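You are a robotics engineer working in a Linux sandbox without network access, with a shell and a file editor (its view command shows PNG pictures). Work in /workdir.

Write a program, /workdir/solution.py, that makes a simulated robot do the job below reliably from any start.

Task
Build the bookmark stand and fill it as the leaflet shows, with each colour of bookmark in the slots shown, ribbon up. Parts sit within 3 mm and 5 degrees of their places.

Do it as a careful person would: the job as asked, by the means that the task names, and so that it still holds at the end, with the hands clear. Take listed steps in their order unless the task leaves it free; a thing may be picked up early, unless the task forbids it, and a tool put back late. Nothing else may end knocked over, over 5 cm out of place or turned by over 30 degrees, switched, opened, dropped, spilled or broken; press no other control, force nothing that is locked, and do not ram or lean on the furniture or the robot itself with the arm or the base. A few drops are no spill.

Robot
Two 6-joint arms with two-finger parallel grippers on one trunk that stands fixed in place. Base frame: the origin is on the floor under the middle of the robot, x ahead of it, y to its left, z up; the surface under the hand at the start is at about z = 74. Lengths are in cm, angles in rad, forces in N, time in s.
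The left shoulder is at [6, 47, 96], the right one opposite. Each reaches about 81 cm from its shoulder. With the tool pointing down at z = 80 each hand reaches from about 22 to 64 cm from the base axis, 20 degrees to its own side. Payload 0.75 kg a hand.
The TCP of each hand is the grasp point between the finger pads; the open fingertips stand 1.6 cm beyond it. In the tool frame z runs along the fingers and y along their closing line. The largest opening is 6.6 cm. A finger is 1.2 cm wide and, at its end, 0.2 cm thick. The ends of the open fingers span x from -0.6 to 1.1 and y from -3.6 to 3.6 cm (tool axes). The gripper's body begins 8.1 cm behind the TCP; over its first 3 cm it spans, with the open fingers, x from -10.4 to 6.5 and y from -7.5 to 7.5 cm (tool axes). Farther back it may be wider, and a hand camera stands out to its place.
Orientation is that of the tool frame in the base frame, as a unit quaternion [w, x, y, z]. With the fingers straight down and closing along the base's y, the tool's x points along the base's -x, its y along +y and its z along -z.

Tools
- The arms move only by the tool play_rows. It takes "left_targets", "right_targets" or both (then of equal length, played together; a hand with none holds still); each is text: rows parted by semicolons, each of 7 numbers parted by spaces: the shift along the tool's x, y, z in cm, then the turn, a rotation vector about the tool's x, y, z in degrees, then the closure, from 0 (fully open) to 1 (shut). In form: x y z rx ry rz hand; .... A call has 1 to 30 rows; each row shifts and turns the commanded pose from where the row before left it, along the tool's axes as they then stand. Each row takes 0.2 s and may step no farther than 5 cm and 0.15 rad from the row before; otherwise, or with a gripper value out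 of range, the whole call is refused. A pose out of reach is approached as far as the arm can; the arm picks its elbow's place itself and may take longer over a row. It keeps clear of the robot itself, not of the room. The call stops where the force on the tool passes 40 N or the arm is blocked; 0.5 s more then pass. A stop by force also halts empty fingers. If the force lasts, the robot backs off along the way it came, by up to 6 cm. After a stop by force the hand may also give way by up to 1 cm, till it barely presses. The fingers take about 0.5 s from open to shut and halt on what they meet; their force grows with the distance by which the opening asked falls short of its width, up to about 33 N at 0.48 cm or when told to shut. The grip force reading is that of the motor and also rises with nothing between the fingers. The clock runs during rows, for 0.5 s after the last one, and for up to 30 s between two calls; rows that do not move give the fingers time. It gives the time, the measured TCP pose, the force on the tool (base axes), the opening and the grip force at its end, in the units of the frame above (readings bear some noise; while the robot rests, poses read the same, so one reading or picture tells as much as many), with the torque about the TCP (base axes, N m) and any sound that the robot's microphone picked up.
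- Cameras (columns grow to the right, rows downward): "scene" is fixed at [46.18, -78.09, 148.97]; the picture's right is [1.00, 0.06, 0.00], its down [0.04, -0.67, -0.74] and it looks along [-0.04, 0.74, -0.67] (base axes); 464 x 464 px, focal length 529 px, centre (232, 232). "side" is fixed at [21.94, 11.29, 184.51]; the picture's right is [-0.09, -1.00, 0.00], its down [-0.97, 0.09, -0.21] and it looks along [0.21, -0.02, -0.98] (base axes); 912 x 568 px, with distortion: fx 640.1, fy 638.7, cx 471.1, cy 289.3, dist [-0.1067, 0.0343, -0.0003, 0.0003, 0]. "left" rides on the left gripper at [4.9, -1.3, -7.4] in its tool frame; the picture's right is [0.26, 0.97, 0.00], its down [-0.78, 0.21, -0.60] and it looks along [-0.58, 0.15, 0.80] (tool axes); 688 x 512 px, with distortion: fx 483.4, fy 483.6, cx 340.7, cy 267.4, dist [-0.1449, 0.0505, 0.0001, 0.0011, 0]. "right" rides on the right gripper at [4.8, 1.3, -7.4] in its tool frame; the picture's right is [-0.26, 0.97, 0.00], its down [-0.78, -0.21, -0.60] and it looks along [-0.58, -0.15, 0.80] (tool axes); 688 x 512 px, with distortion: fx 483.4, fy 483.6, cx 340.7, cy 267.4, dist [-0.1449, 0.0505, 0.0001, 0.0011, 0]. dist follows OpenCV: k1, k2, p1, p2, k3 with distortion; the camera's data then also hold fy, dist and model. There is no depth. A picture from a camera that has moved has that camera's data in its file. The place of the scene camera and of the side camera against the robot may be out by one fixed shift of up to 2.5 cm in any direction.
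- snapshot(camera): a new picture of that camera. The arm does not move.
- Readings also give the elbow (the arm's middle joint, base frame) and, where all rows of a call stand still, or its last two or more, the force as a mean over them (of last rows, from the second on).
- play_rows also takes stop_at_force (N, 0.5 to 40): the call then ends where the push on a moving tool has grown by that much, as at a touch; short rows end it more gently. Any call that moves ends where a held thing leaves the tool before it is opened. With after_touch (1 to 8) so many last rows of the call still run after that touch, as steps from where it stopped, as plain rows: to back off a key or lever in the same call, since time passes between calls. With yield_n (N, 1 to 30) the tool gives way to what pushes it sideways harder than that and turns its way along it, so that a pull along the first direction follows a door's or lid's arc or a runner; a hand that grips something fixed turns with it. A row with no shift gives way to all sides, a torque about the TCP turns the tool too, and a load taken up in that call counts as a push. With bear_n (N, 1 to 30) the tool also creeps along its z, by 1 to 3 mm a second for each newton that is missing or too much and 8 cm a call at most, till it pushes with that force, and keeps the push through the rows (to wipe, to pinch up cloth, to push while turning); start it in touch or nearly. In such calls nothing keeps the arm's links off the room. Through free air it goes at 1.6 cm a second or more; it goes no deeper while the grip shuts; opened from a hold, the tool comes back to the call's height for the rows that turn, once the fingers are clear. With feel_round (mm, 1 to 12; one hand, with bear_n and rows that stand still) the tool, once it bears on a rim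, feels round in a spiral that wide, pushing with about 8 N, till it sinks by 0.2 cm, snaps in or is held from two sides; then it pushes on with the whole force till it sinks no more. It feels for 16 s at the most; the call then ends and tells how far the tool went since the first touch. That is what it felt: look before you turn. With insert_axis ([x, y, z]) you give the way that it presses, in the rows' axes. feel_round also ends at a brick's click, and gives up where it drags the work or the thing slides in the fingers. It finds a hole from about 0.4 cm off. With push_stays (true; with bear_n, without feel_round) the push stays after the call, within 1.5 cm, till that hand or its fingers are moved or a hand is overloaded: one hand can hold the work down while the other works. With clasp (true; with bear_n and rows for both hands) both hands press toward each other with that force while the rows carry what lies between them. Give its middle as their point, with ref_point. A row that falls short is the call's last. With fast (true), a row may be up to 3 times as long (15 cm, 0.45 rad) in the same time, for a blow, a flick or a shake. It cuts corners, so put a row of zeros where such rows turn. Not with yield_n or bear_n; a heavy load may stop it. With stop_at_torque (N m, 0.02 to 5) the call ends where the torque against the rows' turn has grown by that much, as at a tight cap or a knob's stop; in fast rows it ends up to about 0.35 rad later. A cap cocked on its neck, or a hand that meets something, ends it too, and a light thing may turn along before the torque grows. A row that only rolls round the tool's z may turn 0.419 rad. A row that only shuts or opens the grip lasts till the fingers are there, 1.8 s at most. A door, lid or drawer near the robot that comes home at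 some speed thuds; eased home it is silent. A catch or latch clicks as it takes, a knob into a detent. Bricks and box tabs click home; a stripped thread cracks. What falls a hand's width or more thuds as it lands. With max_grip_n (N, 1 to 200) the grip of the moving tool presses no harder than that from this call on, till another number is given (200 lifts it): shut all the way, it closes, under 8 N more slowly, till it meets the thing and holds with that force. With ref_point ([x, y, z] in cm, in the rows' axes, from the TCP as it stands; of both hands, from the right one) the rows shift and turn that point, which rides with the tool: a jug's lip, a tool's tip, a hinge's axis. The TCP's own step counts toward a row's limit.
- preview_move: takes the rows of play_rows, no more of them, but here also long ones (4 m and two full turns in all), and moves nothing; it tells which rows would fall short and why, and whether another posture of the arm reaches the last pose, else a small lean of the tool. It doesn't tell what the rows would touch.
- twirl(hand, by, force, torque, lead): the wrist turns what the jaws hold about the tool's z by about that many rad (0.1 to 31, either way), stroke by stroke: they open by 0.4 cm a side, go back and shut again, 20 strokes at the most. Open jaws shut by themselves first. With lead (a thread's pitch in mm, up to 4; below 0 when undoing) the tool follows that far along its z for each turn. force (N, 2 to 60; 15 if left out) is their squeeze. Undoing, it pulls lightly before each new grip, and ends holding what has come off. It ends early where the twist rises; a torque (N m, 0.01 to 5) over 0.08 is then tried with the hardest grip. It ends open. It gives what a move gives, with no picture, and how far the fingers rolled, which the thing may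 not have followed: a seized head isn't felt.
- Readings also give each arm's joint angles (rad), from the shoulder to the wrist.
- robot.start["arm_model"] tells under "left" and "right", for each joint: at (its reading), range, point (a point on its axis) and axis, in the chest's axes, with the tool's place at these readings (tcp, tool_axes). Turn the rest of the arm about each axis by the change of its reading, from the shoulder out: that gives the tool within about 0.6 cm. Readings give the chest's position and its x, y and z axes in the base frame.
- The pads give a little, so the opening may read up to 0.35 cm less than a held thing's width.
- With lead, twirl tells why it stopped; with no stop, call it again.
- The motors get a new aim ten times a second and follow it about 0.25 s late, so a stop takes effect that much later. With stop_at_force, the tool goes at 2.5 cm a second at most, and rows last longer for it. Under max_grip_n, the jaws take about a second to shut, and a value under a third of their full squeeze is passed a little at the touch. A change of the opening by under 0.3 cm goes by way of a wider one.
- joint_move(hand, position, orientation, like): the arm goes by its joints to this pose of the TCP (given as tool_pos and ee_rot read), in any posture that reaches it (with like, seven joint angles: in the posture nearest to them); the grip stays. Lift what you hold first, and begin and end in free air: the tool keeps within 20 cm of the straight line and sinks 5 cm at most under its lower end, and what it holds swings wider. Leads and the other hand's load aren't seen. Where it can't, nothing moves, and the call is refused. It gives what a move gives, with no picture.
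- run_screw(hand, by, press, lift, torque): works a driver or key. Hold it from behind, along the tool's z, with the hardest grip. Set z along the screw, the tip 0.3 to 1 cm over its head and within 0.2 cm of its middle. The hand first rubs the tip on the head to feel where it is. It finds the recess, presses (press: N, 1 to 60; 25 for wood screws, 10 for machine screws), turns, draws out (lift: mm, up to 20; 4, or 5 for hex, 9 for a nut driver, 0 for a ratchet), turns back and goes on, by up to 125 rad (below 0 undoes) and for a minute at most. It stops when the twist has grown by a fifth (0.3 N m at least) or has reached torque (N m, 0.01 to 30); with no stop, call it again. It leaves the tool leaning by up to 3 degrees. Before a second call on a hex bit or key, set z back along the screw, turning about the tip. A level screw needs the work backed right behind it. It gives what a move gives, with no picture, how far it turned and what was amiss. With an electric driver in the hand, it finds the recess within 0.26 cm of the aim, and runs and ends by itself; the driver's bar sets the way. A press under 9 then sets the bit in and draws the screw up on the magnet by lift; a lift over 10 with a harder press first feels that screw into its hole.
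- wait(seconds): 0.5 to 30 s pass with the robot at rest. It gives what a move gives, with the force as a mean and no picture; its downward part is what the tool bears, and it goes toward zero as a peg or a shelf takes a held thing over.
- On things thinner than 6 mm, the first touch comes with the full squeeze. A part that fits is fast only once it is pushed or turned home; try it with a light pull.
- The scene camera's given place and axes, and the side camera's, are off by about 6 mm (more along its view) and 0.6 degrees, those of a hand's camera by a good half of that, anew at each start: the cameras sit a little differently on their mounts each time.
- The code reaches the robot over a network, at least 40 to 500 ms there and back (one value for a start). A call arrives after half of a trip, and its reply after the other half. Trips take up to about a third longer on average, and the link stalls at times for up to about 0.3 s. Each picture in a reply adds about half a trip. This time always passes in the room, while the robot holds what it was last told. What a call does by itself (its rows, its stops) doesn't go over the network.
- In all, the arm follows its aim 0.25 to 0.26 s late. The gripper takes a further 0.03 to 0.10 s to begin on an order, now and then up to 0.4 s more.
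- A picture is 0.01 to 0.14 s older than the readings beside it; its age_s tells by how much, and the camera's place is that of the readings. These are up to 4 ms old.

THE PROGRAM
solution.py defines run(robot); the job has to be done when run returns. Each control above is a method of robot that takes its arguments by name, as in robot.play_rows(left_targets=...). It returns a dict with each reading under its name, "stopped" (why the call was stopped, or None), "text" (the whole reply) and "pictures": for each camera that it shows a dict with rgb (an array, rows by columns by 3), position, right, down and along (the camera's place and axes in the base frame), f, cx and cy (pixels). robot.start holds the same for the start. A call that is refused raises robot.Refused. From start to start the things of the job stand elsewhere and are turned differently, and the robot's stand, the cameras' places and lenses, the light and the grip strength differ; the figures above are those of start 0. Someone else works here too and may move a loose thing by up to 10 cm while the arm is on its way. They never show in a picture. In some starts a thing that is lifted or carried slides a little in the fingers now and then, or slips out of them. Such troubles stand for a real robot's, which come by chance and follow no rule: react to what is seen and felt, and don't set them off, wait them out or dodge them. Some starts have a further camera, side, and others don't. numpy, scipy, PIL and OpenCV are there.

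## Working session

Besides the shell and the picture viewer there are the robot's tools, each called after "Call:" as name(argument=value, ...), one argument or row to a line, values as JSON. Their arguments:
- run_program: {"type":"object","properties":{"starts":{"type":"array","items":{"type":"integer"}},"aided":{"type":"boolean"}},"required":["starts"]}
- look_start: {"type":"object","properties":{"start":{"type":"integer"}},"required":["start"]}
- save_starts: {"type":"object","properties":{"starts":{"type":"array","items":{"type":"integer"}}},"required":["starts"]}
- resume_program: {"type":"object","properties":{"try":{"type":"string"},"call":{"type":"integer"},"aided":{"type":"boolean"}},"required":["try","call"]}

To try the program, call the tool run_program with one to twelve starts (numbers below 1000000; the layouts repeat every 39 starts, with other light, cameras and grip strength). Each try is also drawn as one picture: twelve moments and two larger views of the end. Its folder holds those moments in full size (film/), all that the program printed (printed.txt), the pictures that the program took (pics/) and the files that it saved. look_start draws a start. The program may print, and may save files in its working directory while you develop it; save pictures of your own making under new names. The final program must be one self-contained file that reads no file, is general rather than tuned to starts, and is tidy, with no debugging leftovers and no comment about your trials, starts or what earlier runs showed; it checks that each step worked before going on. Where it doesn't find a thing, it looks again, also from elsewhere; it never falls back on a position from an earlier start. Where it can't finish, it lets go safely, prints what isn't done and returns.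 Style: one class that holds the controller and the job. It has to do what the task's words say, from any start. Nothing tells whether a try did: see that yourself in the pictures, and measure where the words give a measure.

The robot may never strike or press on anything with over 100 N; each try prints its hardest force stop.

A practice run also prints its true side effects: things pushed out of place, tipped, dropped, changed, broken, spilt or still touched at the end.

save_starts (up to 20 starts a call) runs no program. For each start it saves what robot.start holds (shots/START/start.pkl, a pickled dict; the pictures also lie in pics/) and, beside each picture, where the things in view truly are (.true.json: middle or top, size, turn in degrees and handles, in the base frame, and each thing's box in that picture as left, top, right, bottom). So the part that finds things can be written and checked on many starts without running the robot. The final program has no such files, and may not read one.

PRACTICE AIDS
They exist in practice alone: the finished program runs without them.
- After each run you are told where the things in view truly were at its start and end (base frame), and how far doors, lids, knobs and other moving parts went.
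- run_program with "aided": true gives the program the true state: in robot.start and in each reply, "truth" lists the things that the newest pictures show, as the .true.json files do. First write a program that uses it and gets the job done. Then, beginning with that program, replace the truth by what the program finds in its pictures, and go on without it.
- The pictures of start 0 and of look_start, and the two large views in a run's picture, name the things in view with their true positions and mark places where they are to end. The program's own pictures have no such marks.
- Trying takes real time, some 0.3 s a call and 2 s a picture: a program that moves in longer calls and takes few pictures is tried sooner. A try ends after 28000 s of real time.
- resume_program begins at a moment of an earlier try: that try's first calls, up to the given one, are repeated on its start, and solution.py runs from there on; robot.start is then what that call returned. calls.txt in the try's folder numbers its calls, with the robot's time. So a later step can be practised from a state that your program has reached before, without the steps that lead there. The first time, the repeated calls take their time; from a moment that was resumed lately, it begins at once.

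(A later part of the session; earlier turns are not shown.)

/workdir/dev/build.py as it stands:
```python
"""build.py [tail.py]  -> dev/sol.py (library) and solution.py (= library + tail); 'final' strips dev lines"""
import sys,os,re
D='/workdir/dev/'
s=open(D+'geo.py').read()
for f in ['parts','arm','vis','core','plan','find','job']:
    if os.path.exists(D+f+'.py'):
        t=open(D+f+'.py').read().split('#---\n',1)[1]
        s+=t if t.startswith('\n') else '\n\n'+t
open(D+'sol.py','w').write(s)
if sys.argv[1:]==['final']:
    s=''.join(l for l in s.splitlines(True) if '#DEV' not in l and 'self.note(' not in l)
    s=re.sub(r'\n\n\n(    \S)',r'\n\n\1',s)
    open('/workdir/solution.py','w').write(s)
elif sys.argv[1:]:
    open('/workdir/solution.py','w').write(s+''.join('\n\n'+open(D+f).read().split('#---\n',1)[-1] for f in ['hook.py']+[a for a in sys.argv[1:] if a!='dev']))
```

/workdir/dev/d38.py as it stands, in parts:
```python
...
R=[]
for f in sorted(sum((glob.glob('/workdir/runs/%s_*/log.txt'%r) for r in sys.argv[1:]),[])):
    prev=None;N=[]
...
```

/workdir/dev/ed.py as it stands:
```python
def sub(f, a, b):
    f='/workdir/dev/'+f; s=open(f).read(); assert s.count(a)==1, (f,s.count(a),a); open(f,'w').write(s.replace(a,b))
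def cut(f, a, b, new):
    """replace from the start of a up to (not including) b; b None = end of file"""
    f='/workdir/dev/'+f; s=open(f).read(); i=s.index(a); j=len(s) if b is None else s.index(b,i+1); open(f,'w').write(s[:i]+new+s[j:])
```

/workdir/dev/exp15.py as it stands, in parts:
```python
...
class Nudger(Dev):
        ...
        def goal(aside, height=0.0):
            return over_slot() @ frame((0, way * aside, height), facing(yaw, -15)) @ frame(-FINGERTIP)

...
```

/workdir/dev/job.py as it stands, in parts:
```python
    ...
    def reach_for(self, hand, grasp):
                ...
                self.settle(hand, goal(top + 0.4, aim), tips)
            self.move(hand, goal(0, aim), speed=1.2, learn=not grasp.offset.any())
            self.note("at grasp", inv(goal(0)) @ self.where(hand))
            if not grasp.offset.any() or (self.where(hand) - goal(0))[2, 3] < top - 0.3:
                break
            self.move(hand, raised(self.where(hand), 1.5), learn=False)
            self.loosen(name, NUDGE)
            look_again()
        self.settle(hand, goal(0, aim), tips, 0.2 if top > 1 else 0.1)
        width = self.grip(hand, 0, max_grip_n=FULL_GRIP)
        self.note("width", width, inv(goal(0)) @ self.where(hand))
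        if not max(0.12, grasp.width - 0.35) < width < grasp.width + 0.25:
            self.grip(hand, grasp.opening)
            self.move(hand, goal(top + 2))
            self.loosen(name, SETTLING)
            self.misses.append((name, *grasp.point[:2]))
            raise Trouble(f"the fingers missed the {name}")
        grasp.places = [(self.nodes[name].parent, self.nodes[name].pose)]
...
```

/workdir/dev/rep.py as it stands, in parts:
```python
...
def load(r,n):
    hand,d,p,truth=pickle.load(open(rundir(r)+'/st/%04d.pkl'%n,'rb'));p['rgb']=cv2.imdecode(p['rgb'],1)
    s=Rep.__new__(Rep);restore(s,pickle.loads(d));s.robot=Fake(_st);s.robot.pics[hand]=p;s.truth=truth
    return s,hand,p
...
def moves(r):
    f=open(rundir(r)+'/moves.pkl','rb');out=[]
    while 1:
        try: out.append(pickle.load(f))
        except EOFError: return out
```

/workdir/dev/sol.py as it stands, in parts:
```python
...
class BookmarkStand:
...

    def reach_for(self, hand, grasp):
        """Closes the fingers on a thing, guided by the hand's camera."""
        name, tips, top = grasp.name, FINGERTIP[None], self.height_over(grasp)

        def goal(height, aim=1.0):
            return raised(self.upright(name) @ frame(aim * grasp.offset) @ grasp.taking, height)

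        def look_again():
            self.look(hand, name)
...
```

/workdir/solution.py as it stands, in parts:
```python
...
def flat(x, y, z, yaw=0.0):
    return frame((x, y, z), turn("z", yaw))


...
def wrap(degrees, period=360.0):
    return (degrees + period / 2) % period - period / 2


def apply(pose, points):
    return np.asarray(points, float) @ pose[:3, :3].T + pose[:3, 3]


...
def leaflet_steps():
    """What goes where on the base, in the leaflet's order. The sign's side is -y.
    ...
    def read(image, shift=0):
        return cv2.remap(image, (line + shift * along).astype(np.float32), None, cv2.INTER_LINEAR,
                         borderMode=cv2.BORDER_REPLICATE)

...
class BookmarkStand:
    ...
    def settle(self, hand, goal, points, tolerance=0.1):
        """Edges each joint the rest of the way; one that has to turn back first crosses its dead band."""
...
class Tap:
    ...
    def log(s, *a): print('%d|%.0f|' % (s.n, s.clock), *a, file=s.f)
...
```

```bash
cd /workdir/dev; export OMP_NUM_THREADS=1; cat > d41.py <<'E'
"""upward force at the end of the descent to a grasp"""
from rep import *
from collections import defaultdict
D=defaultdict(list)
for k in sys.argv[1:]:
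  for d in sorted(glob.glob('/workdir/runs/%s_*'%k)):
    r=os.path.basename(d).replace('_start','_')
    try: M=moves(r)
    except Exception: continue
    for i,m in enumerate(M[:-1]):
        if m['by'][-2:]==['reach_for','grip'] and M[i+1]['held'] and not m['held']:
            j=i-1
            while M[j]['by'][-1]=='settle': j-=1
            D[M[i+1]['held'].split()[0]].append((M[j]['F'][2],max(x['F'][2] for x in M[j:i]),r,M[j]['n']))
for k,v in D.items():
    f=np.array([x[0] for x in v]);print(k,len(v),np.percentile(f,[1,50,90,99]),sorted(v)[::-1][:5])
E
python3 d41.py 038 039 041 044 045 046 048 049 | cut -c1-300; grep -n "def grasps_of" -A32 plan.py parts.py arm.py vis.py find.py | cut -d- -f3- | head -40
```

```text
rail 180 [1.3 2.5 3.2 8.8] [(24.5, 24.5, '049_180', 33), (10.3, 10.3, '039_116', 18), (8.4, 8.4, '048_179', 18), (3.7, 3.7, '049_184', 123), (3.5, 3.5, '039_122', 172)]
base 70 [1.19 2.85 6.04 9.18] [(9.8, 9.8, '044_170', 21), (8.9, 18.3, '044_172', 23), (8.1, 15.3, '048_174', 46), (7.4, 7.6, '039_117', 23), (6.8, 6.8, '048_174', 23)]
side 136 [0.67 2.3  3.   3.37] [(3.5, 3.5, '041_158', 73), (3.4, 3.4, '048_174', 92), (3.3, 3.3, '038_113', 33), (3.2, 3.2, '049_178', 33), (3.2, 3.2, '039_118', 58)]
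back 68 [0.97 2.3  2.8  3.33] [(3.8, 3.8, '039_125', 79), (3.1, 3.1, '041_144', 90), (3.0, 3.0, '039_122', 100), (2.9, 2.9, '049_184', 94), (2.9, 2.9, '038_110', 104)]
sign 68 [0.8  2.35 2.8  3.43] [(3.5, 3.5, '041_138', 199), (3.4, 3.4, '041_143', 180), (3.3, 3.3, '046_163', 191), (3.2, 3.2, '044_164', 240), (3.2, 3.2, '041_140', 197)]
bookmark 547 [0.43 2.5  3.2  3.8 ] [(4.4, 4.4, '038_106', 280), (4.2, 4.2, '039_125', 330), (4.0, 4.0, '038_110', 303), (3.8, 3.8, '048_183', 285), (3.8, 3.8, '041_141', 255)]
arm.py:78:def grasps_of(name):
    """The ways to pinch a thing. With an offset, one fingertip goes into a slot and the other outside its wall."""
    def holds(point, width, opening, steepest, lean=0, cost=0.0, offset=(0, 0, 0), yaws=(0, 180), best=0):
        for yaw, tilt in product(yaws, range(-steepest, steepest + 1, 5)):
            tool = frame(point, facing(yaw, tilt)) @ frame(-FINGERTIP)
            yield Record(name=name, point=np.array(point, float), tool=tool, taking=tool, width=width,
                         opening=opening, release=width + 0.4 if any(offset) else min(opening, 3.5), lean=lean,
                         offset=np.array(offset, float), cost=cost + ((tilt - best) / 30) ** 2)

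    ways = {"base": [holds((12.17 * end, 0, 0.65), 1.26, 2.1, 35, offset=(0.16 * end, 0, 0), yaws=(-90, 90))
                     for end in (-1, 1)],
            "side": [holds((0.5, 0, 1.2), 0.6, 2.4, 45, lean=12), holds((2, 0, 3.2), 0.6, 2.4, 45, lean=12, cost=0.3)],
            "back": [holds((x, 0, 3.7), 0.4, 2.2, 35, lean=8, cost=abs(x) / 3) for x in (-3, 0, 3)],
            "sign": [holds((x, 0, 2.3), 0.4, 1.8, 35, lean=8, cost=abs(x) / 3) for x in (-3, 0, 3)],
            "rail": [*(holds((x, 0, z), 2.4, 4.0, 35, lean=24, cost=abs(x) + 3 * z)
                       for x, z in product((-4, 0, 4), (0.55, 1.0))),
                     *(holds((x, y, 1.53), 1.0, 1.7, 5, cost=11, offset=(0, y / 3, 0))
                       for x, y in product((-1.2, 1.2), (-0.7, 0.7)))],
            "bookmark": [holds((0, 0, 12.2), 0.3, 3.0, 45, best=-10)]}
    return [grasp for way in ways[name.split()[0]] for grasp in way]


def between(first, last, parts):
    """Poses on the straight way between two."""
    step = untwist(inv(first) @ last)
    return np.array([first @ twist(step * part) for part in parts])


def eased(length, speed):
    """Parts of a way, one for each row, that start and end gently."""
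    count = int(1.3 * length / speed + 0.7 * np.sqrt(length)) + 1
    return np.sin(np.pi / 2 * np.arange(1, count + 1) / count) ** 2
```

```bash
cd /workdir/dev; export OMP_NUM_THREADS=1; python3 - <<'E'
from ed import *
sub('job.py','''        self.settle(hand, goal(0, aim), tips, 0.2 if top > 1 else 0.1)
''','''        if self.reading[hand + "_contact_force"][2] < 12:  # or else the fingertips can go no deeper
            self.settle(hand, goal(0, aim), tips, 0.2 if top > 1 else 0.1)
''')
E
python3 build.py exp15.py; python3 -c "import ast;ast.parse(open('/workdir/solution.py').read())"; grep -c "can go no deeper" ../solution.py
```

```text
1
```

Call:
run_program(
  starts=[161,163,165,167,170,172,1007,1008],
  aided=true,
)

```text
start 161: the program ran to its end; ended at 1694 s after 909 calls; force stops 0; side effects: none; picture: runs/050_start161/film.png
truly, at the start (base frame, cm): bookmark stand base middle [44.1, -2.5, 74.7], turned -167.0 degrees; stepped side middle [63.9, 34.7, 80.1], turned -90.0 degrees; stepped side middle [63.9, 20.3, 80.1], turned -90.0 degrees; slotted rail middle [36.5, 21.7, 75.5], turned -126.0 degrees; slotted rail middle [50.7, 27.5, 75.9], turned -90.0 degrees; pink sign middle [55.3, 27.5, 76.8], turned -90.0 degrees; blue back board middle [59.5, 27.5, 77.6], turned -90.0 degrees; green bookmark middle [58.2, -34.9, 82.7], turned -90.0 degrees; pink bookmark middle [49.2, -40.7, 82.7], turned -90.0 degrees; yellow bookmark middle [48.8, -23.3, 82.7], turned -90.0 degrees; blue bookmark middle [57.8, -29.1, 82.7], turned -90.0 degrees; yellow bookmark middle [58.2, -40.7, 82.7], turned -90.0 degrees; blue bookmark middle [49.2, -34.9, 82.7], turned -90.0 degrees; green bookmark middle [49.2, -29.1, 82.7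], turned -90.0 degrees; pink bookmark middle [58.2, -23.3, 82.7], turned -90.0 degrees
truly, at the end (base frame, cm): bookmark stand base middle [30.0, 3.6, 74.7], turned -92.0 degrees; stepped side middle [29.5, -7.5, 77.7], turned -2.0 degrees; stepped side middle [30.4, 14.9, 77.7], turned -2.0 degrees; slotted rail middle [33.4, 3.6, 80.5], turned 88.0 degrees; slotted rail middle [27.8, 3.8, 77.3], turned -92.0 degrees; pink sign middle [24.6, 3.8, 77.6], turned -92.0 degrees; blue back board middle [35.3, 3.4, 81.4], turned -92.0 degrees; green bookmark middle [33.3, 1.0, 87.8], turned -91.0 degrees; pink bookmark middle [28.1, 6.4, 84.6], turned -92.0 degrees; yellow bookmark middle [27.5, 1.2, 84.6], turned -92.0 degrees; blue bookmark middle [33.6, 6.0, 87.8], turned -92.0 degrees; yellow bookmark middle [33.5, 11.2, 87.8], turned -92.0 degrees; blue bookmark middle [27.6, -3.9, 84.6], turned -92.0 degrees; green bookmark middle [28.1, 11.5, 84.6], turned -92.0 degrees; pink bookmark middle [32.9, -4.0, 87.8], turned -92.0 degrees; bookmark holder middle [53.5, -32.0, 75.6], turned -90.0 degrees
The stand is built and filled.

start 163: the program ran to its end; ended at 1269 s after 682 calls; force stops 0; side effects: none; picture: runs/050_start163/film.png
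truly, at the start (base frame, cm): bookmark stand base middle [48.6, 5.8, 74.7], turned -140.0 degrees; stepped side middle [63.9, 44.7, 80.1], turned -90.0 degrees; stepped side middle [63.9, 30.3, 80.1], turned -90.0 degrees; slotted rail middle [46.3, 36.4, 75.9], turned 77.0 degrees; slotted rail middle [33.3, 42.5, 75.1], turned -69.0 degrees; pink sign middle [55.3, 37.5, 76.8], turned -90.0 degrees; blue back board middle [59.5, 37.5, 77.6], turned -90.0 degrees; green bookmark middle [59.5, -26.3, 82.7], turned -83.0 degrees; pink bookmark middle [51.3, -33.2, 82.7], turned -83.0 degrees; yellow bookmark middle [48.7, -16.0, 82.7], turned -83.0 degrees; blue bookmark middle [58.4, -20.6, 82.7], turned -83.0 degrees; yellow bookmark middle [60.2, -32.1, 82.7], turned -83.0 degrees; blue bookmark middle [50.5, -27.5, 82.7], turned -83.0 degrees; green bookmark middle [49.8, -21.7, 82.7], turned -83.0 degrees; pink bookmark middle [58.0, -14.8, 82.7], turned -83.0 degrees; wood parts board middle [54.5, 37.5, 75.9], turned -90.0 degrees
truly, at the end (base frame, cm): bookmark stand base middle [29.3, 3.7, 74.7], turned -92.0 degrees; stepped side middle [29.0, -7.4, 77.7], turned -2.0 degrees; stepped side middle [29.7, 14.9, 77.7], turned -2.0 degrees; slotted rail middle [32.8, 3.7, 80.5], turned 88.0 degrees; slotted rail middle [27.2, 3.8, 77.3], turned -92.0 degrees; pink sign middle [23.9, 3.9, 77.6], turned -92.0 degrees; blue back board middle [34.7, 3.6, 81.4], turned -92.0 degrees; green bookmark middle [32.8, 1.1, 87.8], turned -92.0 degrees; pink bookmark middle [27.4, 6.3, 84.6], turned -92.0 degrees; yellow bookmark middle [27.1, 1.2, 84.6], turned 88.0 degrees; blue bookmark middle [32.9, 6.3, 87.8], turned -91.0 degrees; yellow bookmark middle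 [33.1, 11.2, 87.8], turned -92.0 degrees; blue bookmark middle [27.1, -3.9, 84.6], turned -92.0 degrees; green bookmark middle [27.5, 11.4, 84.6], turned -92.0 degrees; pink bookmark middle [32.4, -4.0, 87.8], turned -92.0 degrees; wood parts board middle [54.5, 37.5, 75.9], turned -90.0 degrees
Trouble: the stand has moved.
The stand is built and filled.

start 165: the program ran to its end; ended at 1242 s after 681 calls; force stops 0; side effects: none; picture: runs/050_start165/film.png
truly, at the start (base frame, cm): bookmark stand base middle [40.4, 2.4, 74.7], turned 94.0 degrees; stepped side middle [63.9, 39.7, 80.1], turned -90.0 degrees; stepped side middle [63.9, 25.3, 80.1], turned -90.0 degrees; slotted rail middle [49.0, 31.9, 75.9], turned 77.0 degrees; slotted rail middle [40.2, 31.5, 75.1], turned -95.0 degrees; pink sign middle [55.3, 32.5, 76.8], turned -90.0 degrees; blue back board middle [59.5, 32.5, 77.6], turned -90.0 degrees; green bookmark middle [58.2, -29.9, 82.7], turned -90.0 degrees; pink bookmark middle [49.2, -35.7, 82.7], turned -90.0 degrees; yellow bookmark middle [48.8, -18.3, 82.7], turned -90.0 degrees; blue bookmark middle [57.8, -24.1, 82.7], turned -90.0 degrees; yellow bookmark middle [58.2, -35.7, 82.7], turned -90.0 degrees; blue bookmark middle [49.2, -29.9, 82.7], turned -90.0 degrees; green bookmark middle [49.2, -24.1, 82.7], turned -90.0 degrees; pink bookmark middle [58.2, -18.3, 82.7], turned -90.0 degrees; wood parts board middle [54.5, 32.5, 75.9], turned -90.0 degrees
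truly, at the end (base frame, cm): bookmark stand base middle [29.9, 4.1, 74.7], turned 91.0 degrees; stepped side middle [30.2, -7.0, 77.7], turned 1.0 degrees; stepped side middle [29.7, 15.4, 77.7], turned 1.0 degrees; slotted rail middle [27.7, 4.2, 77.3], turned 91.0 degrees; slotted rail middle [33.3, 4.3, 80.5], turned -89.0 degrees; pink sign middle [24.6, 4.0, 77.6], turned -89.0 degrees; blue back board middle [35.3, 4.2, 81.4], turned -89.0 degrees; green bookmark middle [33.4, 1.8, 87.8], turned -88.0 degrees; pink bookmark middle [27.6, 6.8, 84.6], turned -89.0 degrees; yellow bookmark middle [27.8, 1.6, 84.6], turned -89.0 degrees; blue bookmark middle [33.3, 6.9, 87.8], turned -88.0 degrees; yellow bookmark middle [33.2, 12.0, 87.8], turned 92.0 degrees; blue bookmark middle [28.1, -3.4, 84.6], turned -89.0 degrees; green bookmark middle [27.5, 11.8, 84.6], turned -89.0 degrees; pink bookmark middle [33.5, -3.3, 87.8], turned -89.0 degrees; bookmark holder middle [53.4, -27.0, 75.6], turned -90.0 degrees
The stand is built and filled.

start 167: the program ran to its end; ended at 1891 s after 1038 calls; force stops 0; side effects: none; picture: runs/050_start167/film.png
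truly, at the start (base frame, cm): bookmark stand base middle [48.5, 1.7, 74.7], turned -83.0 degrees; stepped side middle [58.9, 39.7, 80.1], turned -90.0 degrees; stepped side middle [58.9, 25.3, 80.1], turned -90.0 degrees; slotted rail middle [40.3, 32.5, 75.9], turned -90.0 degrees; slotted rail middle [32.6, 22.9, 75.1], turned 87.0 degrees; pink sign middle [50.3, 32.5, 76.8], turned -90.0 degrees; blue back board middle [54.5, 32.5, 77.6], turned -90.0 degrees; green bookmark middle [53.2, -29.9, 82.7], turned -90.0 degrees; pink bookmark middle [44.2, -35.7, 82.7], turned -90.0 degrees; yellow bookmark middle [43.9, -18.3, 82.7], turned -90.0 degrees; blue bookmark middle [52.9, -24.1, 82.7], turned -90.0 degrees; yellow bookmark middle [53.2, -35.7, 82.7], turned -90.0 degrees; blue bookmark middle [44.2, -29.9, 82.7], turned -90.0 degrees; green bookmark middle [44.2, -24.1, 82.7], turned -90.0 degrees; pink bookmark middle [53.2, -18.3, 82.7], turned -90.0 degrees; bookmark holder middle [48.5, -27.0, 75.6], turned -90.0 degrees
truly, at the end (base frame, cm): bookmark stand base middle [29.3, 4.0, 74.7], turned -88.0 degrees; stepped side middle [29.7, -7.2, 77.7], turned 2.0 degrees; stepped side middle [29.0, 15.2, 77.7], turned 2.0 degrees; slotted rail middle [32.7, 4.1, 80.5], turned 92.0 degrees; slotted rail middle [27.2, 3.9, 77.3], turned -88.0 degrees; pink sign middle [23.9, 3.8, 77.6], turned -88.0 degrees; blue back board middle [34.7, 4.1, 81.4], turned -88.0 degrees; green bookmark middle [32.8, 1.6, 87.8], turned 92.0 degrees; pink bookmark middle [26.9, 6.5, 84.6], turned 92.0 degrees; yellow bookmark middle [27.4, 1.4, 84.6], turned 92.0 degrees; blue bookmark middle [32.5, 6.7, 87.8], turned 92.0 degrees; yellow bookmark middle [32.7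, 11.7, 87.8], turned 92.0 degrees; blue bookmark middle [27.6, -3.7, 84.6], turned 92.0 degrees; green bookmark middle [26.7, 11.5, 84.6], turned 92.0 degrees; pink bookmark middle [33.0, -3.5, 87.8], turned 91.0 degrees; bookmark holder middle [48.5, -27.0, 75.6], turned -90.0 degrees
The stand is built and filled.

start 170: the program ran to its end; ended at 1790 s after 987 calls; force stops 0; side effects: none; picture: runs/050_start170/film.png
truly, at the start (base frame, cm): bookmark stand base middle [43.1, 5.7, 74.7], turned -22.0 degrees; stepped side middle [58.9, 44.7, 80.1], turned -90.0 degrees; stepped side middle [58.9, 30.3, 80.1], turned -90.0 degrees; slotted rail middle [37.0, 45.5, 75.7], turned -106.0 degrees; slotted rail middle [45.7, 37.5, 75.9], turned -90.0 degrees; pink sign middle [50.3, 37.5, 76.8], turned -90.0 degrees; blue back board middle [54.5, 37.5, 77.6], turned -90.0 degrees; green bookmark middle [54.5, -26.3, 82.7], turned -79.0 degrees; pink bookmark middle [46.7, -33.6, 82.7], turned -79.0 degrees; yellow bookmark middle [43.2, -16.6, 82.7], turned -79.0 degrees; blue bookmark middle [53.1, -20.6, 82.7], turned -79.0 degrees; yellow bookmark middle [55.6, -32.0, 82.7], turned -79.0 degrees; blue bookmark middle [45.6, -27.9, 82.7], turned -79.0 degrees; green bookmark middle [44.6, -22.2, 82.7], turned -79.0 degrees; pink bookmark middle [52.4, -14.9, 82.7], turned -79.0 degrees; bookmark holder middle [49.4, -24.3, 75.6], turned -79.0 degrees
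truly, at the end (base frame, cm): bookmark stand base middle [29.0, 3.9, 74.7], turned -89.0 degrees; stepped side middle [29.3, -7.3, 77.7], turned 1.0 degrees; stepped side middle [28.7, 15.1, 77.7], turned 1.0 degrees; slotted rail middle [32.4, 4.0, 80.5], turned -89.0 degrees; slotted rail middle [26.9, 3.9, 77.3], turned -89.0 degrees; pink sign middle [23.6, 3.8, 77.6], turned -89.0 degrees; blue back board middle [34.4, 4.1, 81.4], turned -89.0 degrees; green bookmark middle [32.2, 1.4, 87.8], turned -89.0 degrees; pink bookmark middle [26.6, 6.4, 84.6], turned -89.0 degrees; yellow bookmark middle [27.1, 1.4, 84.6], turned -89.0 degrees; blue bookmark middle [32.2, 6.6, 87.8], turned -89.0 degrees; yellow bookmark middle [32.0, 11.6, 87.8], turned -89.0 degrees; blue bookmark middle [27.2, -3.7, 84.6], turned -89.0 degrees; green bookmark middle [26.5, 11.5, 84.6], turned -89.0 degrees; pink bookmark middle [32.7, -3.6, 87.8], turned -89.0 degrees; wood parts board middle [49.6, 37.5, 75.9], turned -90.0 degrees
The stand is built and filled.

start 172: the program ran to its end; ended at 1118 s after 649 calls; force stops 0; side effects: none; picture: runs/050_start172/film.png
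truly, at the start (base frame, cm): bookmark stand base middle [41.0, 2.7, 74.7], turned 129.0 degrees; stepped side middle [58.9, 39.7, 80.1], turned -90.0 degrees; stepped side middle [58.9, 25.3, 80.1], turned -90.0 degrees; slotted rail middle [31.3, 31.5, 75.1], turned 103.0 degrees; slotted rail middle [39.8, 30.7, 75.9], turned -87.0 degrees; pink sign middle [50.3, 32.5, 76.8], turned -90.0 degrees; blue back board middle [54.5, 32.5, 77.6], turned -90.0 degrees; green bookmark middle [53.2, -29.9, 82.7], turned -90.0 degrees; pink bookmark middle [44.2, -35.7, 82.7], turned -90.0 degrees; yellow bookmark middle [43.9, -18.3, 82.7], turned -90.0 degrees; blue bookmark middle [52.9, -24.1, 82.7], turned -90.0 degrees; yellow bookmark middle [53.2, -35.7, 82.7], turned -90.0 degrees; blue bookmark middle [44.2, -29.9, 82.7], turned -90.0 degrees; green bookmark middle [44.2, -24.1, 82.7], turned -90.0 degrees; pink bookmark middle [53.2, -18.3, 82.7], turned -90.0 degrees; wood parts board middle [49.5, 32.5, 75.9], turned -90.0 degrees
truly, at the end (base frame, cm): bookmark stand base middle [29.3, 3.8, 74.7], turned 91.0 degrees; stepped side middle [29.6, -7.4, 77.7], turned 1.0 degrees; stepped side middle [29.2, 15.0, 77.7], turned 1.0 degrees; slotted rail middle [27.2, 3.7, 77.3], turned 91.0 degrees; slotted rail middle [32.8, 3.9, 80.5], turned -89.0 degrees; pink sign middle [24.0, 3.7, 77.6], turned -89.0 degrees; blue back board middle [34.7, 3.9, 81.4], turned -89.0 degrees; green bookmark middle [33.0, 1.3, 87.8], turned -89.0 degrees; pink bookmark middle [27.1, 6.3, 84.6], turned -90.0 degrees; yellow bookmark middle [27.2, 1.1, 84.6], turned -89.0 degrees; blue bookmark middle [32.7, 6.4, 87.8], turned -88.0 degrees; yellow bookmark middle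 [32.7, 11.6, 87.8], turned -89.0 degrees; blue bookmark middle [27.3, -4.0, 84.6], turned -90.0 degrees; green bookmark middle [26.9, 11.5, 84.6], turned -89.0 degrees; pink bookmark middle [32.8, -3.7, 87.8], turned -89.0 degrees; bookmark holder middle [48.5, -27.0, 75.6], turned -90.0 degrees
The stand is built and filled.

start 1007: the program ran to its end; ended at 1428 s after 721 calls; force stops 0; side effects: none; picture: runs/050_start1007/film.png
truly, at the start (base frame, cm): bookmark stand base middle [51.9, -6.4, 74.7], turned -162.0 degrees; stepped side middle [63.9, 34.7, 80.1], turned -90.0 degrees; stepped side middle [63.9, 20.3, 80.1], turned -90.0 degrees; slotted rail middle [45.3, 27.5, 75.9], turned -90.0 degrees; slotted rail middle [38.0, 29.6, 75.1], turned 77.0 degrees; pink sign middle [55.3, 27.5, 76.8], turned -90.0 degrees; blue back board middle [59.5, 27.5, 77.6], turned -90.0 degrees; green bookmark middle [58.4, -38.2, 82.7], turned -89.0 degrees; pink bookmark middle [49.5, -44.2, 82.7], turned -89.0 degrees; yellow bookmark middle [48.8, -26.8, 82.7], turned -89.0 degrees; blue bookmark middle [57.9, -32.4, 82.7], turned -89.0 degrees; yellow bookmark middle [58.5, -44.0, 82.7], turned -89.0 degrees; blue bookmark middle [49.4, -38.4, 82.7], turned -89.0 degrees; green bookmark middle [49.2, -32.6, 82.7], turned -89.0 degrees; pink bookmark middle [58.1, -26.6, 82.7], turned -89.0 degrees; bookmark holder middle [53.6, -35.4, 75.6], turned -89.0 degrees
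truly, at the end (base frame, cm): bookmark stand base middle [29.7, 3.9, 74.7], turned -92.0 degrees; stepped side middle [29.3, -7.2, 77.7], turned -2.0 degrees; stepped side middle [30.1, 15.1, 77.7], turned -2.0 degrees; slotted rail middle [27.5, 4.1, 77.3], turned -92.0 degrees; slotted rail middle [33.1, 3.8, 80.5], turned -92.0 degrees; pink sign middle [24.3, 4.1, 77.6], turned -92.0 degrees; blue back board middle [35.1, 3.8, 81.4], turned -92.0 degrees; green bookmark middle [33.1, 1.2, 87.8], turned -92.0 degrees; pink bookmark middle [27.7, 6.6, 84.6], turned -92.0 degrees; yellow bookmark middle [27.5, 1.6, 84.6], turned -92.0 degrees; blue bookmark middle [33.1, 6.3, 87.8], turned -92.0 degrees; yellow bookmark middle [33.3, 11.4, 87.8], turned -92.0 degrees; blue bookmark middle [27.2, -3.5, 84.6], turned -92.0 degrees; green bookmark middle [27.7, 11.7, 84.6], turned -92.0 degrees; pink bookmark middle [32.7, -3.8, 87.8], turned -92.0 degrees; bookmark holder middle [53.6, -35.4, 75.6], turned -89.0 degrees
The stand is built and filled.

start 1008: the program ran to its end; ended at 2450 s after 1120 calls; force stops 0; side effects: none; picture: runs/050_start1008/film.png
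truly, at the start (base frame, cm): bookmark stand base middle [54.4, -3.2, 74.7], turned -84.0 degrees; stepped side middle [63.9, 34.7, 80.1], turned -90.0 degrees; stepped side middle [63.9, 20.3, 80.1], turned -90.0 degrees; slotted rail middle [36.8, 33.7, 75.5], turned -55.0 degrees; slotted rail middle [34.1, -2.0, 75.1], turned 85.0 degrees; pink sign middle [55.3, 27.5, 76.8], turned -90.0 degrees; blue back board middle [59.5, 27.5, 77.6], turned -90.0 degrees; green bookmark middle [59.6, -34.6, 82.7], turned -81.0 degrees; pink bookmark middle [51.6, -41.7, 82.7], turned -81.0 degrees; yellow bookmark middle [48.6, -24.6, 82.7], turned -81.0 degrees; blue bookmark middle [58.4, -28.9, 82.7], turned -81.0 degrees; yellow bookmark middle [60.5, -40.3, 82.7], turned -81.0 degrees; blue bookmark middle [50.7, -36.0, 82.7], turned -81.0 degrees; green bookmark middle [49.8, -30.3, 82.7], turned -81.0 degrees; pink bookmark middle [57.8, -23.1, 82.7], turned -81.0 degrees
truly, at the end (base frame, cm): bookmark stand base middle [30.0, 3.4, 74.7], turned -89.0 degrees; stepped side middle [30.1, -7.8, 77.7], turned 1.0 degrees; stepped side middle [29.9, 14.6, 77.7], turned 1.0 degrees; slotted rail middle [33.4, 3.5, 80.5], turned 91.0 degrees; slotted rail middle [27.8, 3.4, 77.3], turned 91.0 degrees; pink sign middle [24.6, 3.4, 77.6], turned -89.0 degrees; blue back board middle [35.4, 3.5, 81.4], turned -89.0 degrees; green bookmark middle [33.5, 1.0, 87.8], turned 91.0 degrees; pink bookmark middle [28.1, 6.0, 84.6], turned 91.0 degrees; yellow bookmark middle [28.0, 0.9, 84.6], turned 91.0 degrees; blue bookmark middle [33.5, 6.0, 87.8], turned 91.0 degrees; yellow bookmark middle [33.4, 11.2, 87.8], turned 91.0 degrees; blue bookmark middle [28.1, -4.2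, 84.6], turned 91.0 degrees; green bookmark middle [27.6, 11.1, 84.6], turned 91.0 degrees; pink bookmark middle [33.7, -4.1, 87.8], turned 91.0 degrees; bookmark holder middle [54.5, -32.5, 75.6], turned -81.0 degrees
Trouble: the fingers missed the rail 2.
The stand is built and filled.
```

```bash
cd /workdir/dev; export OMP_NUM_THREADS=1; cp keep_final_047.py ../solution.py; cat > d42.py <<'E'
"""exp15 outcomes"""
import glob,re,sys,numpy as np
def arr(l): return np.array(re.search(r'\[([^\]]*)\]',l).group(1).split(),float)
R=[];C=[]
for k,f in enumerate(sorted(sum((glob.glob('/workdir/runs/%s_*/log.txt'%r) for r in sys.argv[1:]),[]))):
    prev=None;N=[];mx=[];tot=0
    for l in open(f):
        if '| nudge' in l: N.append([float(x) for x in l.split()[4:]]);tot+=1
        if '| offsets' in l: off=arr(l)[6:];mx.append(off.max())
        if '| leans' in l:
            a=arr(l);idx=[int(n[4]) for n in N]
            for j,n in enumerate(N):
                i=int(n[4]);R.append((i,prev[i],n[1],a[i]*n[9],k,*n[5:10],off[i],sum(q//4==i//4 for q in idx[j+1:])))
            if prev is not None: C+=[(abs(prev[i]),(a[i]-prev[i])*np.sign(prev[i]),sum(q//4==i//4 for q in idx),sum(q//4!=i//4 for q in idx),i,(i+4)%8 in idx) for i in range(8) if i not in idx]
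            prev=a;N=[]
    print(f[14:27],tot,' '.join('%.2f'%m for m in mx).replace('0.','.'))
R=np.array(R);I,L0,rest,r,run,before,op,kind,aim,way,off,later=R.T;pad=rest+op/2;print(len(R))
def show(n,q):
    if q.any(): print('%-14s'%n,'%3d'%q.sum(),'back %.2f'%(r[q]>1).mean(),'<1 %.2f'%(abs(r[q])<1).mean(),'<1.2 %.2f'%(abs(r[q])<1.2).mean(),'<1.5 %.2f'%(abs(r[q])<1.5).mean(),'over2 %.2f'%(r[q]<-2).mean(),'| off<=.17 %.2f'%(off[q]<=.17).mean(),'.2 %.2f'%(off[q]<=.2).mean(),'.23 %.2f'%(off[q]<=.23).mean())
for k in sorted(set(kind)):
    for w in (1,-1): show('kind %d %+d'%(k,w),(kind==k)&(way==w))
for n,q in (('full',abs(L0)>4.2),('part',abs(L0)<=4.2),('L',I%4<2),('R',I%4>1),('front',I<4),('back',I>3),('last',later==0),('not last',later>0)): show(n,q)
C=np.array(C)
for n,q in (('none on rail',(C[:,2]==0)&(C[:,5]==0)),('opposite back',(C[:,2]==0)&(C[:,5]==1)&(C[:,4]>3)),('1 on rail',C[:,2]==1),('2+ on rail',C[:,2]>1)):
    q=q&(C[:,0]>.6);print(n,q.sum(),np.percentile(C[q,1],[2,10,50,90,98]).round(2))
E
python3 d42.py 050; V=1 python3 d26.py 050 2>&1 | head -15 | cut -c1-170; ./lg 050_1008 -B4 -A3 TROUBLE | cut -c1-150;  grep -B6 TROUBLE ../runs/050_start163/log.txt | cut -c1-500
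```

```text
050_start1007 21 .61 .61 .50 .31 .16
050_start1008 43 .60 .61 .56 .42 .67 .48 .39 .29 .27 .36 .34 .36 .29
050_start161/ 32 .60 .27 .59 .46 .59 .58 .60 .29 .36 .60 .37 .24
050_start163/ 18 .59 .48 .61 .55 .49 .57 .26 .17
050_start165/ 19 .58 .33 .58 .62 .76 .29
050_start167/ 39 .70 .33 .49 .62 .55 .46 .61 .26 .28 .28 .26 .28 .25
050_start170/ 42 .65 .51 .67 .44 .46 .51 .68 .74 .67 .36 .26 .34 .33
050_start172/ 12 .61 .25 .24 .22 .60 .19
224
kind 0 +1       23 back 0.17 <1 0.35 <1.2 0.35 <1.5 0.39 over2 0.26 | off<=.17 0.30 .2 0.39 .23 0.48
kind 0 -1       54 back 0.04 <1 0.19 <1.2 0.26 <1.5 0.50 over2 0.30 | off<=.17 0.20 .2 0.30 .23 0.43
kind 1 +1       23 back 0.00 <1 0.35 <1.2 0.43 <1.5 0.65 over2 0.22 | off<=.17 0.30 .2 0.39 .23 0.57
kind 1 -1       54 back 0.02 <1 0.11 <1.2 0.30 <1.5 0.48 over2 0.31 | off<=.17 0.04 .2 0.24 .23 0.41
kind 2 +1       19 back 0.16 <1 0.32 <1.2 0.37 <1.5 0.47 over2 0.26 | off<=.17 0.21 .2 0.42 .23 0.53
kind 2 -1       51 back 0.04 <1 0.04 <1.2 0.12 <1.5 0.31 over2 0.41 | off<=.17 0.10 .2 0.20 .23 0.37
full            52 back 0.06 <1 0.29 <1.2 0.42 <1.5 0.58 over2 0.21 | off<=.17 0.23 .2 0.42 .23 0.52
part           172 back 0.05 <1 0.15 <1.2 0.23 <1.5 0.42 over2 0.34 | off<=.17 0.14 .2 0.25 .23 0.41
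L              104 back 0.04 <1 0.20 <1.2 0.27 <1.5 0.38 over2 0.38 | off<=.17 0.17 .2 0.26 .23 0.45
R              120 back 0.07 <1 0.16 <1.2 0.28 <1.5 0.52 over2 0.26 | off<=.17 0.15 .2 0.32 .23 0.42
front          133 back 0.04 <1 0.17 <1.2 0.28 <1.5 0.47 over2 0.33 | off<=.17 0.13 .2 0.23 .23 0.37
back            91 back 0.08 <1 0.19 <1.2 0.26 <1.5 0.43 over2 0.29 | off<=.17 0.21 .2 0.38 .23 0.54
last           112 back 0.04 <1 0.17 <1.2 0.24 <1.5 0.42 over2 0.35 | off<=.17 0.15 .2 0.28 .23 0.42
not last       112 back 0.07 <1 0.19 <1.2 0.30 <1.5 0.49 over2 0.28 | off<=.17 0.17 .2 0.30 .23 0.46
none on rail 32 [-0.06 -0.04  0.02  0.11  0.15]
opposite back 22 [-0.09 -0.03  0.03  0.09  0.13]
1 on rail 76 [-0.08 -0.07  0.01  0.12  0.16]
2+ on rail 29 [-0.15 -0.08  0.04  0.15  0.21]
050_1007 0.11/0.12 0.13/0.12 0.19/0.16 0.17/0.13 0.07/0.14 0.09/0.14 0.10/0.08 0.14/0.10
050_1008 0.13/0.15 0.34/0.33 0.19/0.22 0.22/0.21 0.14/0.13 0.13/0.15 0.13/0.14 0.24/0.23
050_161 0.17/0.13 0.26/0.21 0.21/0.17 0.11/0.16 0.21/0.16 0.11/0.17 0.08/0.01 0.27/0.24
050_163 0.15/0.07 0.22/0.16 0.08/0.07 0.25/0.15 0.16/0.17 0.20/0.09 0.19/0.09 0.08/0.14
050_165 0.11/0.11 0.20/0.27 0.11/0.06 0.31/0.20 0.19/0.09 0.19/0.08 0.19/0.08 0.18/0.10
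050_167 0.17/0.19 0.12/0.12 0.22/0.19 0.25/0.25 0.26/0.25 0.12/0.18 0.04/0.06 0.06/0.05
050_170 0.12/0.09 0.14/0.06 0.26/0.26 0.24/0.28 0.22/0.16 0.16/0.12 0.26/0.22 0.14/0.19
050_172 0.11/0.17 0.05/0.06 0.12/0.09 0.13/0.06 0.16/0.08 0.05/0.02 0.26/0.14 0.10/0.19
n 8 true mean [-0.06  0.05] sd [0.08 0.14] est mean [-0.03  0.03  0.01] sd [0.07 0.14 0.03]
resid mean [ 0.025 -0.019] sd [0.05  0.055] within run [0.038 0.034] between [0.034 0.045]
by slot x [0.023 0.009 0.027 0.008 0.007 0.035 0.036 0.055] 
        y [-0.023 -0.003 -0.013 -0.025 -0.014 -0.022 -0.025 -0.024]
slope [array([ 0.9  , -0.028]), array([0.953, 0.02 ])]
true [0.156 0.214 0.256 0.273 0.339] >.3 0.03125 >.25 0.140625 runs 0.25
est [0.141 0.186 0.234 0.269 0.327] >.3 0.015625 >.25 0.078125 runs 0.125
187 grasp rail 2 2.801 [0. 0. .55] 0 90.804 .0
193 refit rail 2 [-1.86 2.09 -.01 -.02 .23 -.18] .774 .529
197 at grasp [.17 -.71 -2.75 1.92 .53 -.14]
198 width .0 [.27 -.8 -2.75 2.29 .86 -.27]
200 TROUBLE the fingers missed the rail 2
203 grasp rail 2 11.0 [-1.2 -.7 1.53] 0 -89.199 .0
215 at grasp [.02 -.12 .05 .16 .04 .03]
216 width .92 [.04 -.11 .05 .14 .08 -.22]
523|948| SEE r !rail 2 0.42/0.42/0.69/52/0.9(0.0 0.1 0.0 y-0 t0/0); !rail 1 0.39/0.37/0.81/37/0.7(-0.0 0.0 0.1 y0 t0/1); !bm3 0.19/0.19/0.30/50/2.3(-0.9 0.1 0.0 y0 t3/4); !sign 0.44/0.46/0.26/6/0.5(0.1 0.1 0.0 y0 t0/0); !bm5 0.58/0.50/0.73/35/0.9(-0.6 0.0 0.0 y1 t5/0)
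523|948| cand base/0 74.03 [29.41  3.82] -92 e0.38 c0.60 sh0.23 su0.7
523|948| cand base/0 74.03 [29.41  3.82] -92 e0.37 c0.59 sh0.23 su0.1
523|948| cand base/0 74.00 [41.21  1.27] -151 e0.18 c0.40 sh0.20 su0.6
523|948| cand base/0 74.00 [41.21  1.27] -151 e0.17 c0.40 sh0.20 su0.2
523|948| cand base/0 74.00 [39.35  2.15] -146 e0.14 c0.34 sh0.20 su1.3
523|948| TROUBLE the stand has moved
```

```bash
cd /workdir/dev; export OMP_NUM_THREADS=1; cat > d43.py <<'E'
"""per slot sequences: true offset at the look (after toppling), pad, result"""
from rep import *
import re
from collections import defaultdict
def arr(l): return np.array(re.search(r'\[([^\]]*)\]',l).group(1).split(),float)
A=[]
for d in sorted(glob.glob('/workdir/runs/%s_*'%sys.argv[1])):
    S=defaultdict(list);N=[]
    for l in open(d+'/log.txt'):
        if '| SEE' in l: pic=int(l.split('|')[0])
        if '| nudge' in l:
            n=[float(x) for x in l.split()[4:]];t=pickle.load(open(d+'/st/%04d.pkl'%pic,'rb'))[3];st=leaflet_steps()[6+int(n[4])]
            b=[x for x in t if x['name'].endswith('base')]
            if b: b=b[0];B=inv(flat(*b['centre'][:2],74,wrap(b['yaw']+90,180)-90))
            c=apply(st.pose,(0,0,7.7));x=min([x for x in t if x['name'].endswith(' bookmark')],key=lambda x:norm(apply(B,x['centre'])-c));e=apply(B,x['centre'])-c
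            N.append(n[:10]+[e[1],x['tilt'] if norm(e)<1.5 else -1])
        if '| leans' in l:
            a=arr(l)
            for n in N:
                i=int(n[4]);w=n[9] if len(n)==12 else np.sign(n[0]);op=n[6] if len(n)>8 else .45
                S[i].append('%s%d k%d p%+.0f>%.1f'%('+-'[int(w<0)],n[-1],n[7] if len(n)>8 else 0,100*(n[2]+op/2),-a[i]*w));A.append((n[-1],-a[i]*w,abs(n[0]),w,n[2],op))
            N=[]
    if os.environ.get('V'):
      for i in sorted(S):
        if len(S[i])>5: print(d[-4:],i,' | '.join(S[i]))
A=np.array(A)
for t in range(-1,7):
    for w in (1,-1):
        q=(A[:,0]==t)&(A[:,3]==w)
        if q.sum()>2: print('tilt',t,w,q.sum(),'was full',(A[q,2]>4.2).sum(),np.percentile(A[q,1],[10,25,50,75,90]))
E
V=1 python3 d43.py 050
```

```text
1008 1 -5 k0 p+231>1.1 | -5 k2 p+94>1.7 | -5 k1 p+150>1.5 | -5 k0 p+231>2.1 | -4 k1 p+146>2.0 | -5 k1 p+134>1.5 | -5 k0 p+231>1.8 | -5 k1 p+140>1.6 | -5 k0 p+225>2.4 | -5 k0 p+234>2.3 | -5 k0 p+231>2.6 | -5 k2 p+92>2.1
1008 5 -5 k0 p+231>1.6 | -5 k1 p+142>1.6 | -5 k2 p+92>1.6 | -5 k1 p+154>1.3 | -5 k0 p+215>1.6 | -5 k0 p+231>0.9
1008 7 -5 k1 p+140>1.6 | -5 k0 p+225>1.9 | -5 k2 p+99>1.6 | -5 k2 p+99>1.4 | -5 k1 p+132>3.4 | -2 k1 p+140>2.7 | -5 k2 p+97>1.2
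t161 1 -5 k0 p+215>1.4 | -5 k1 p+142>1.1 | -5 k1 p+134>1.3 | -5 k0 p+232>1.5 | -5 k0 p+221>3.1 | -5 k2 p+89>2.7 | -3 k0 p+232>2.0 | -5 k0 p+226>1.3 | -5 k1 p+134>1.9 | -5 k2 p+80>2.5 | -5 k0 p+232>1.2
t161 4 -5 k2 p+80>1.8 | -5 k1 p+152>4.6 | +5 k1 p+152>2.2 | +5 k0 p+232>-4.1 | -0 k0 p+223>4.8 | +5 k2 p+100>0.6
t161 7 -5 k0 p+223>0.9 | -5 k2 p+83>1.0 | -5 k1 p+154>-3.5 | +1 k0 p+215>4.5 | -5 k2 p+80>-3.4 | +1 k1 p+148>4.6 | -5 k1 p+156>1.7 | -5 k0 p+226>2.8 | -2 k0 p+226>4.7 | +5 k1 p+125>1.4
t163 7 -5 k0 p+216>3.5 | -1 k0 p+235>4.5 | +5 k0 p+216>-2.9 | -3 k0 p+229>3.7 | -1 k2 p+102>4.7 | +5 k0 p+235>1.6 | +5 k0 p+233>0.5
t167 0 -3 k2 p+93>1.5 | -5 k0 p+219>1.3 | -5 k1 p+148>3.9 | -1 k2 p+97>4.3 | -2 k1 p+152>2.5 | -3 k2 p+78>4.8 | +5 k0 p+230>1.3
t167 2 -5 k2 p+89>2.3 | -5 k1 p+152>1.8 | -5 k2 p+97>2.5 | -5 k1 p+136>1.5 | -5 k2 p+100>1.4 | -5 k1 p+152>1.1
t167 3 -5 k1 p+140>1.2 | -5 k2 p+93>1.7 | -5 k0 p+230>1.2 | -5 k2 p+89>1.4 | -5 k0 p+230>1.9 | -5 k1 p+148>1.1 | -5 k0 p+216>1.4 | -5 k2 p+100>1.4 | -5 k1 p+136>1.4 | -5 k1 p+140>1.3 | -5 k0 p+223>1.5 | -5 k1 p+148>1.3
t167 4 +5 k0 p+234>2.7 | +3 k2 p+82>3.9 | +1 k0 p+234>4.3 | -5 k1 p+140>1.0 | -5 k1 p+140>3.2 | -3 k0 p+216>2.6 | -4 k2 p+97>1.9 | -5 k2 p+100>1.6
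t170 1 +1 k1 p+144>4.5 | -5 k1 p+152>1.0 | -5 k2 p+107>2.1 | -5 k1 p+138>0.9 | -5 k1 p+142>3.1 | -2 k2 p+83>3.7 | -1 k2 p+94>4.0 | -2 k0 p+265>4.8 | +5 k0 p+233>0.9
t170 2 -3 k0 p+233>3.0 | -2 k0 p+230>3.8 | -1 k2 p+80>2.8 | -4 k2 p+92>1.2 | -5 k1 p+148>0.9 | -5 k1 p+188>1.0 | -5 k1 p+142>1.4 | -5 k1 p+130>0.8 | -5 k0 p+264>1.0 | -5 k2 p+92>1.1
t170 3 +5 k1 p+125>0.8 | +5 k1 p+146>1.6 | +4 k2 p+101>1.5 | +5 k2 p+87>-3.2 | -2 k1 p+134>3.6 | -1 k2 p+82>4.8 | +5 k1 p+186>2.1 | +5 k0 p+230>-1.6 | -5 k2 p+80>2.0 | -5 k1 p+182>1.1 | -5 k1 p+186>1.8 | -5 k0 p+232>1.6
tilt 1 1 6 was full 0 [1.27 4.37 4.51 4.55 4.57]
tilt 1 -1 11 was full 0 [2.29 3.38 4.55 4.87 4.89]
tilt 2 -1 14 was full 0 [2.61 3.64 4.05 4.75 4.8 ]
tilt 3 1 3 was full 0 [2.99 3.   3.01 3.43 3.69]
tilt 3 -1 9 was full 0 [1.88 2.28 2.96 3.59 3.92]
tilt 4 1 3 was full 0 [1.09 1.23 1.47 1.63 1.73]
tilt 4 -1 6 was full 0 [0.83 1.06 1.54 1.9  1.98]
tilt 5 1 51 was full 28 [-1.6   0.6   0.89  1.51  2.16]
tilt 5 -1 118 was full 23 [0.78 1.08 1.4  1.75 2.42]
```

```bash
cd /workdir/dev; export OMP_NUM_THREADS=1; sed -i 's/100\*(n\[2\]+op\/2)/100*(n[1]+op\/2)/; s/abs(n\[0\]),w,n\[2\],op))/abs(n[0]),w,n[1],op,n[5] if len(n)>8 else n[1],i))/' d43.py; cat >> d43.py <<'E'
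T,r,L0,W,rest,op,before,I=A.T;pad=rest+op/2
for lo,hi in ((.3,.52),(.52,.8),(.8,1.2),(1.2,2)):
  for w in (1,-1):
    q=(T==5)&(op>lo)&(op<=hi)&(W==w)
    if q.any(): print('op',hi,w,q.sum(),' '.join('%+.0f:%s'%(100*p,'%.1f'%x if x>-1 else 'B') for p,x in sorted(zip(pad[q],r[q]))))
E
python3 d43.py 050 | grep ^op; python3 d43.py 048 | cut -c1-600
```

```text
op 0.8 1 13 -4:0.5 -0:0.6 +3:0.9 +4:1.7 +5:0.2 +6:0.9 +12:1.3 +12:3.4 +13:1.1 +18:B +20:B +20:2.2 +21:0.8
op 0.8 -1 34 -18:2.5 -16:1.8 -12:1.5 -11:1.6 -7:1.2 -5:2.5 -4:1.4 -4:2.4 -4:1.6 -3:1.6 -3:1.4 -3:2.7 -2:2.3 -1:1.7 +1:2.1 +2:1.4 +2:1.6 +2:1.3 +4:1.3 +4:1.1 +6:2.1 +6:1.0 +8:1.7 +8:B +9:1.4 +9:1.0 +9:B +10:0.8 +12:1.4 +12:1.6 +12:1.7 +17:1.1 +17:2.0 +19:1.2
op 1.2 1 18 -1:0.8 +3:0.8 +4:1.5 +11:1.6 +15:2.2 +15:0.8 +16:1.5 +17:0.8 +17:1.1 +18:0.5 +18:1.4 +19:1.2 +20:0.8 +28:2.1 +28:0.8 +29:0.9 +30:1.6 +40:1.3
op 1.2 -1 42 -13:1.9 -4:3.9 -3:1.5 +5:1.3 +5:1.5 +5:3.2 +6:1.1 +7:1.4 +8:1.7 +8:1.1 +12:0.9 +12:1.2 +12:0.8 +13:0.9 +13:1.5 +13:1.5 +14:1.0 +15:1.0 +15:1.6 +16:1.4 +16:1.0 +17:1.6 +18:1.1 +18:3.1 +19:1.4 +19:1.1 +20:2.2 +21:1.3 +21:1.3 +21:1.8 +21:1.6 +22:1.1 +22:3.4 +23:1.1 +24:1.0 +25:1.4 +26:1.2 +27:B +27:1.8 +28:4.6 +31:1.1 +34:1.3
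op 2 1 20 -19:1.5 -19:1.6 -13:4.2 -13:0.9 -12:0.5 -10:0.8 -9:1.6 -6:2.7 -5:1.3 -4:0.2 -3:0.6 -2:0.6 -2:B -2:1.5 -0:4.3 +0:B +1:B +2:B +4:0.9 +6:0.7
op 2 -1 42 -19:0.9 -17:1.6 -16:1.5 -15:2.4 -12:1.8 -12:2.6 -12:1.5 -12:0.8 -12:1.4 -11:2.1 -11:1.3 -10:2.1 -9:1.1 -9:0.2 -9:0.5 -8:3.5 -8:2.8 -8:3.1 -7:2.3 -7:0.4 -7:1.6 -6:1.4 -6:1.9 -6:1.4 -5:1.3 -5:1.0 -5:1.3 -5:1.6 -4:0.5 -4:1.2 -3:1.2 -2:0.1 -2:0.6 -1:0.9 -0:1.9 -0:1.3 +0:1.3 +1:B +3:B +4:1.4 +5:1.8 +8:1.2
tilt 2 1 6 was full 0 [1.52 2.12 2.9  4.08 4.56]
tilt 2 -1 3 was full 0 [1.05 1.39 1.96 3.29 4.08]
tilt 3 1 69 was full 9 [-2.88  0.95  1.63  2.22  3.26]
tilt 3 -1 94 was full 5 [1.09 1.32 1.7  2.24 3.38]
tilt 4 1 113 was full 21 [-4.1   0.73  1.07  1.49  1.94]
tilt 4 -1 63 was full 8 [0.82 0.99 1.25 1.7  2.3 ]
tilt 5 -1 6 was full 2 [1.4  1.44 1.59 2.08 2.83]
op 0.52 -1 2 -8:1.6 +13:1.4
op 0.8 1 2 -7:B -0:1.2
op 0.8 -1 3 -4:1.4 +5:2.2 +10:3.4
op 1.2 -1 1 +7:1.6
```

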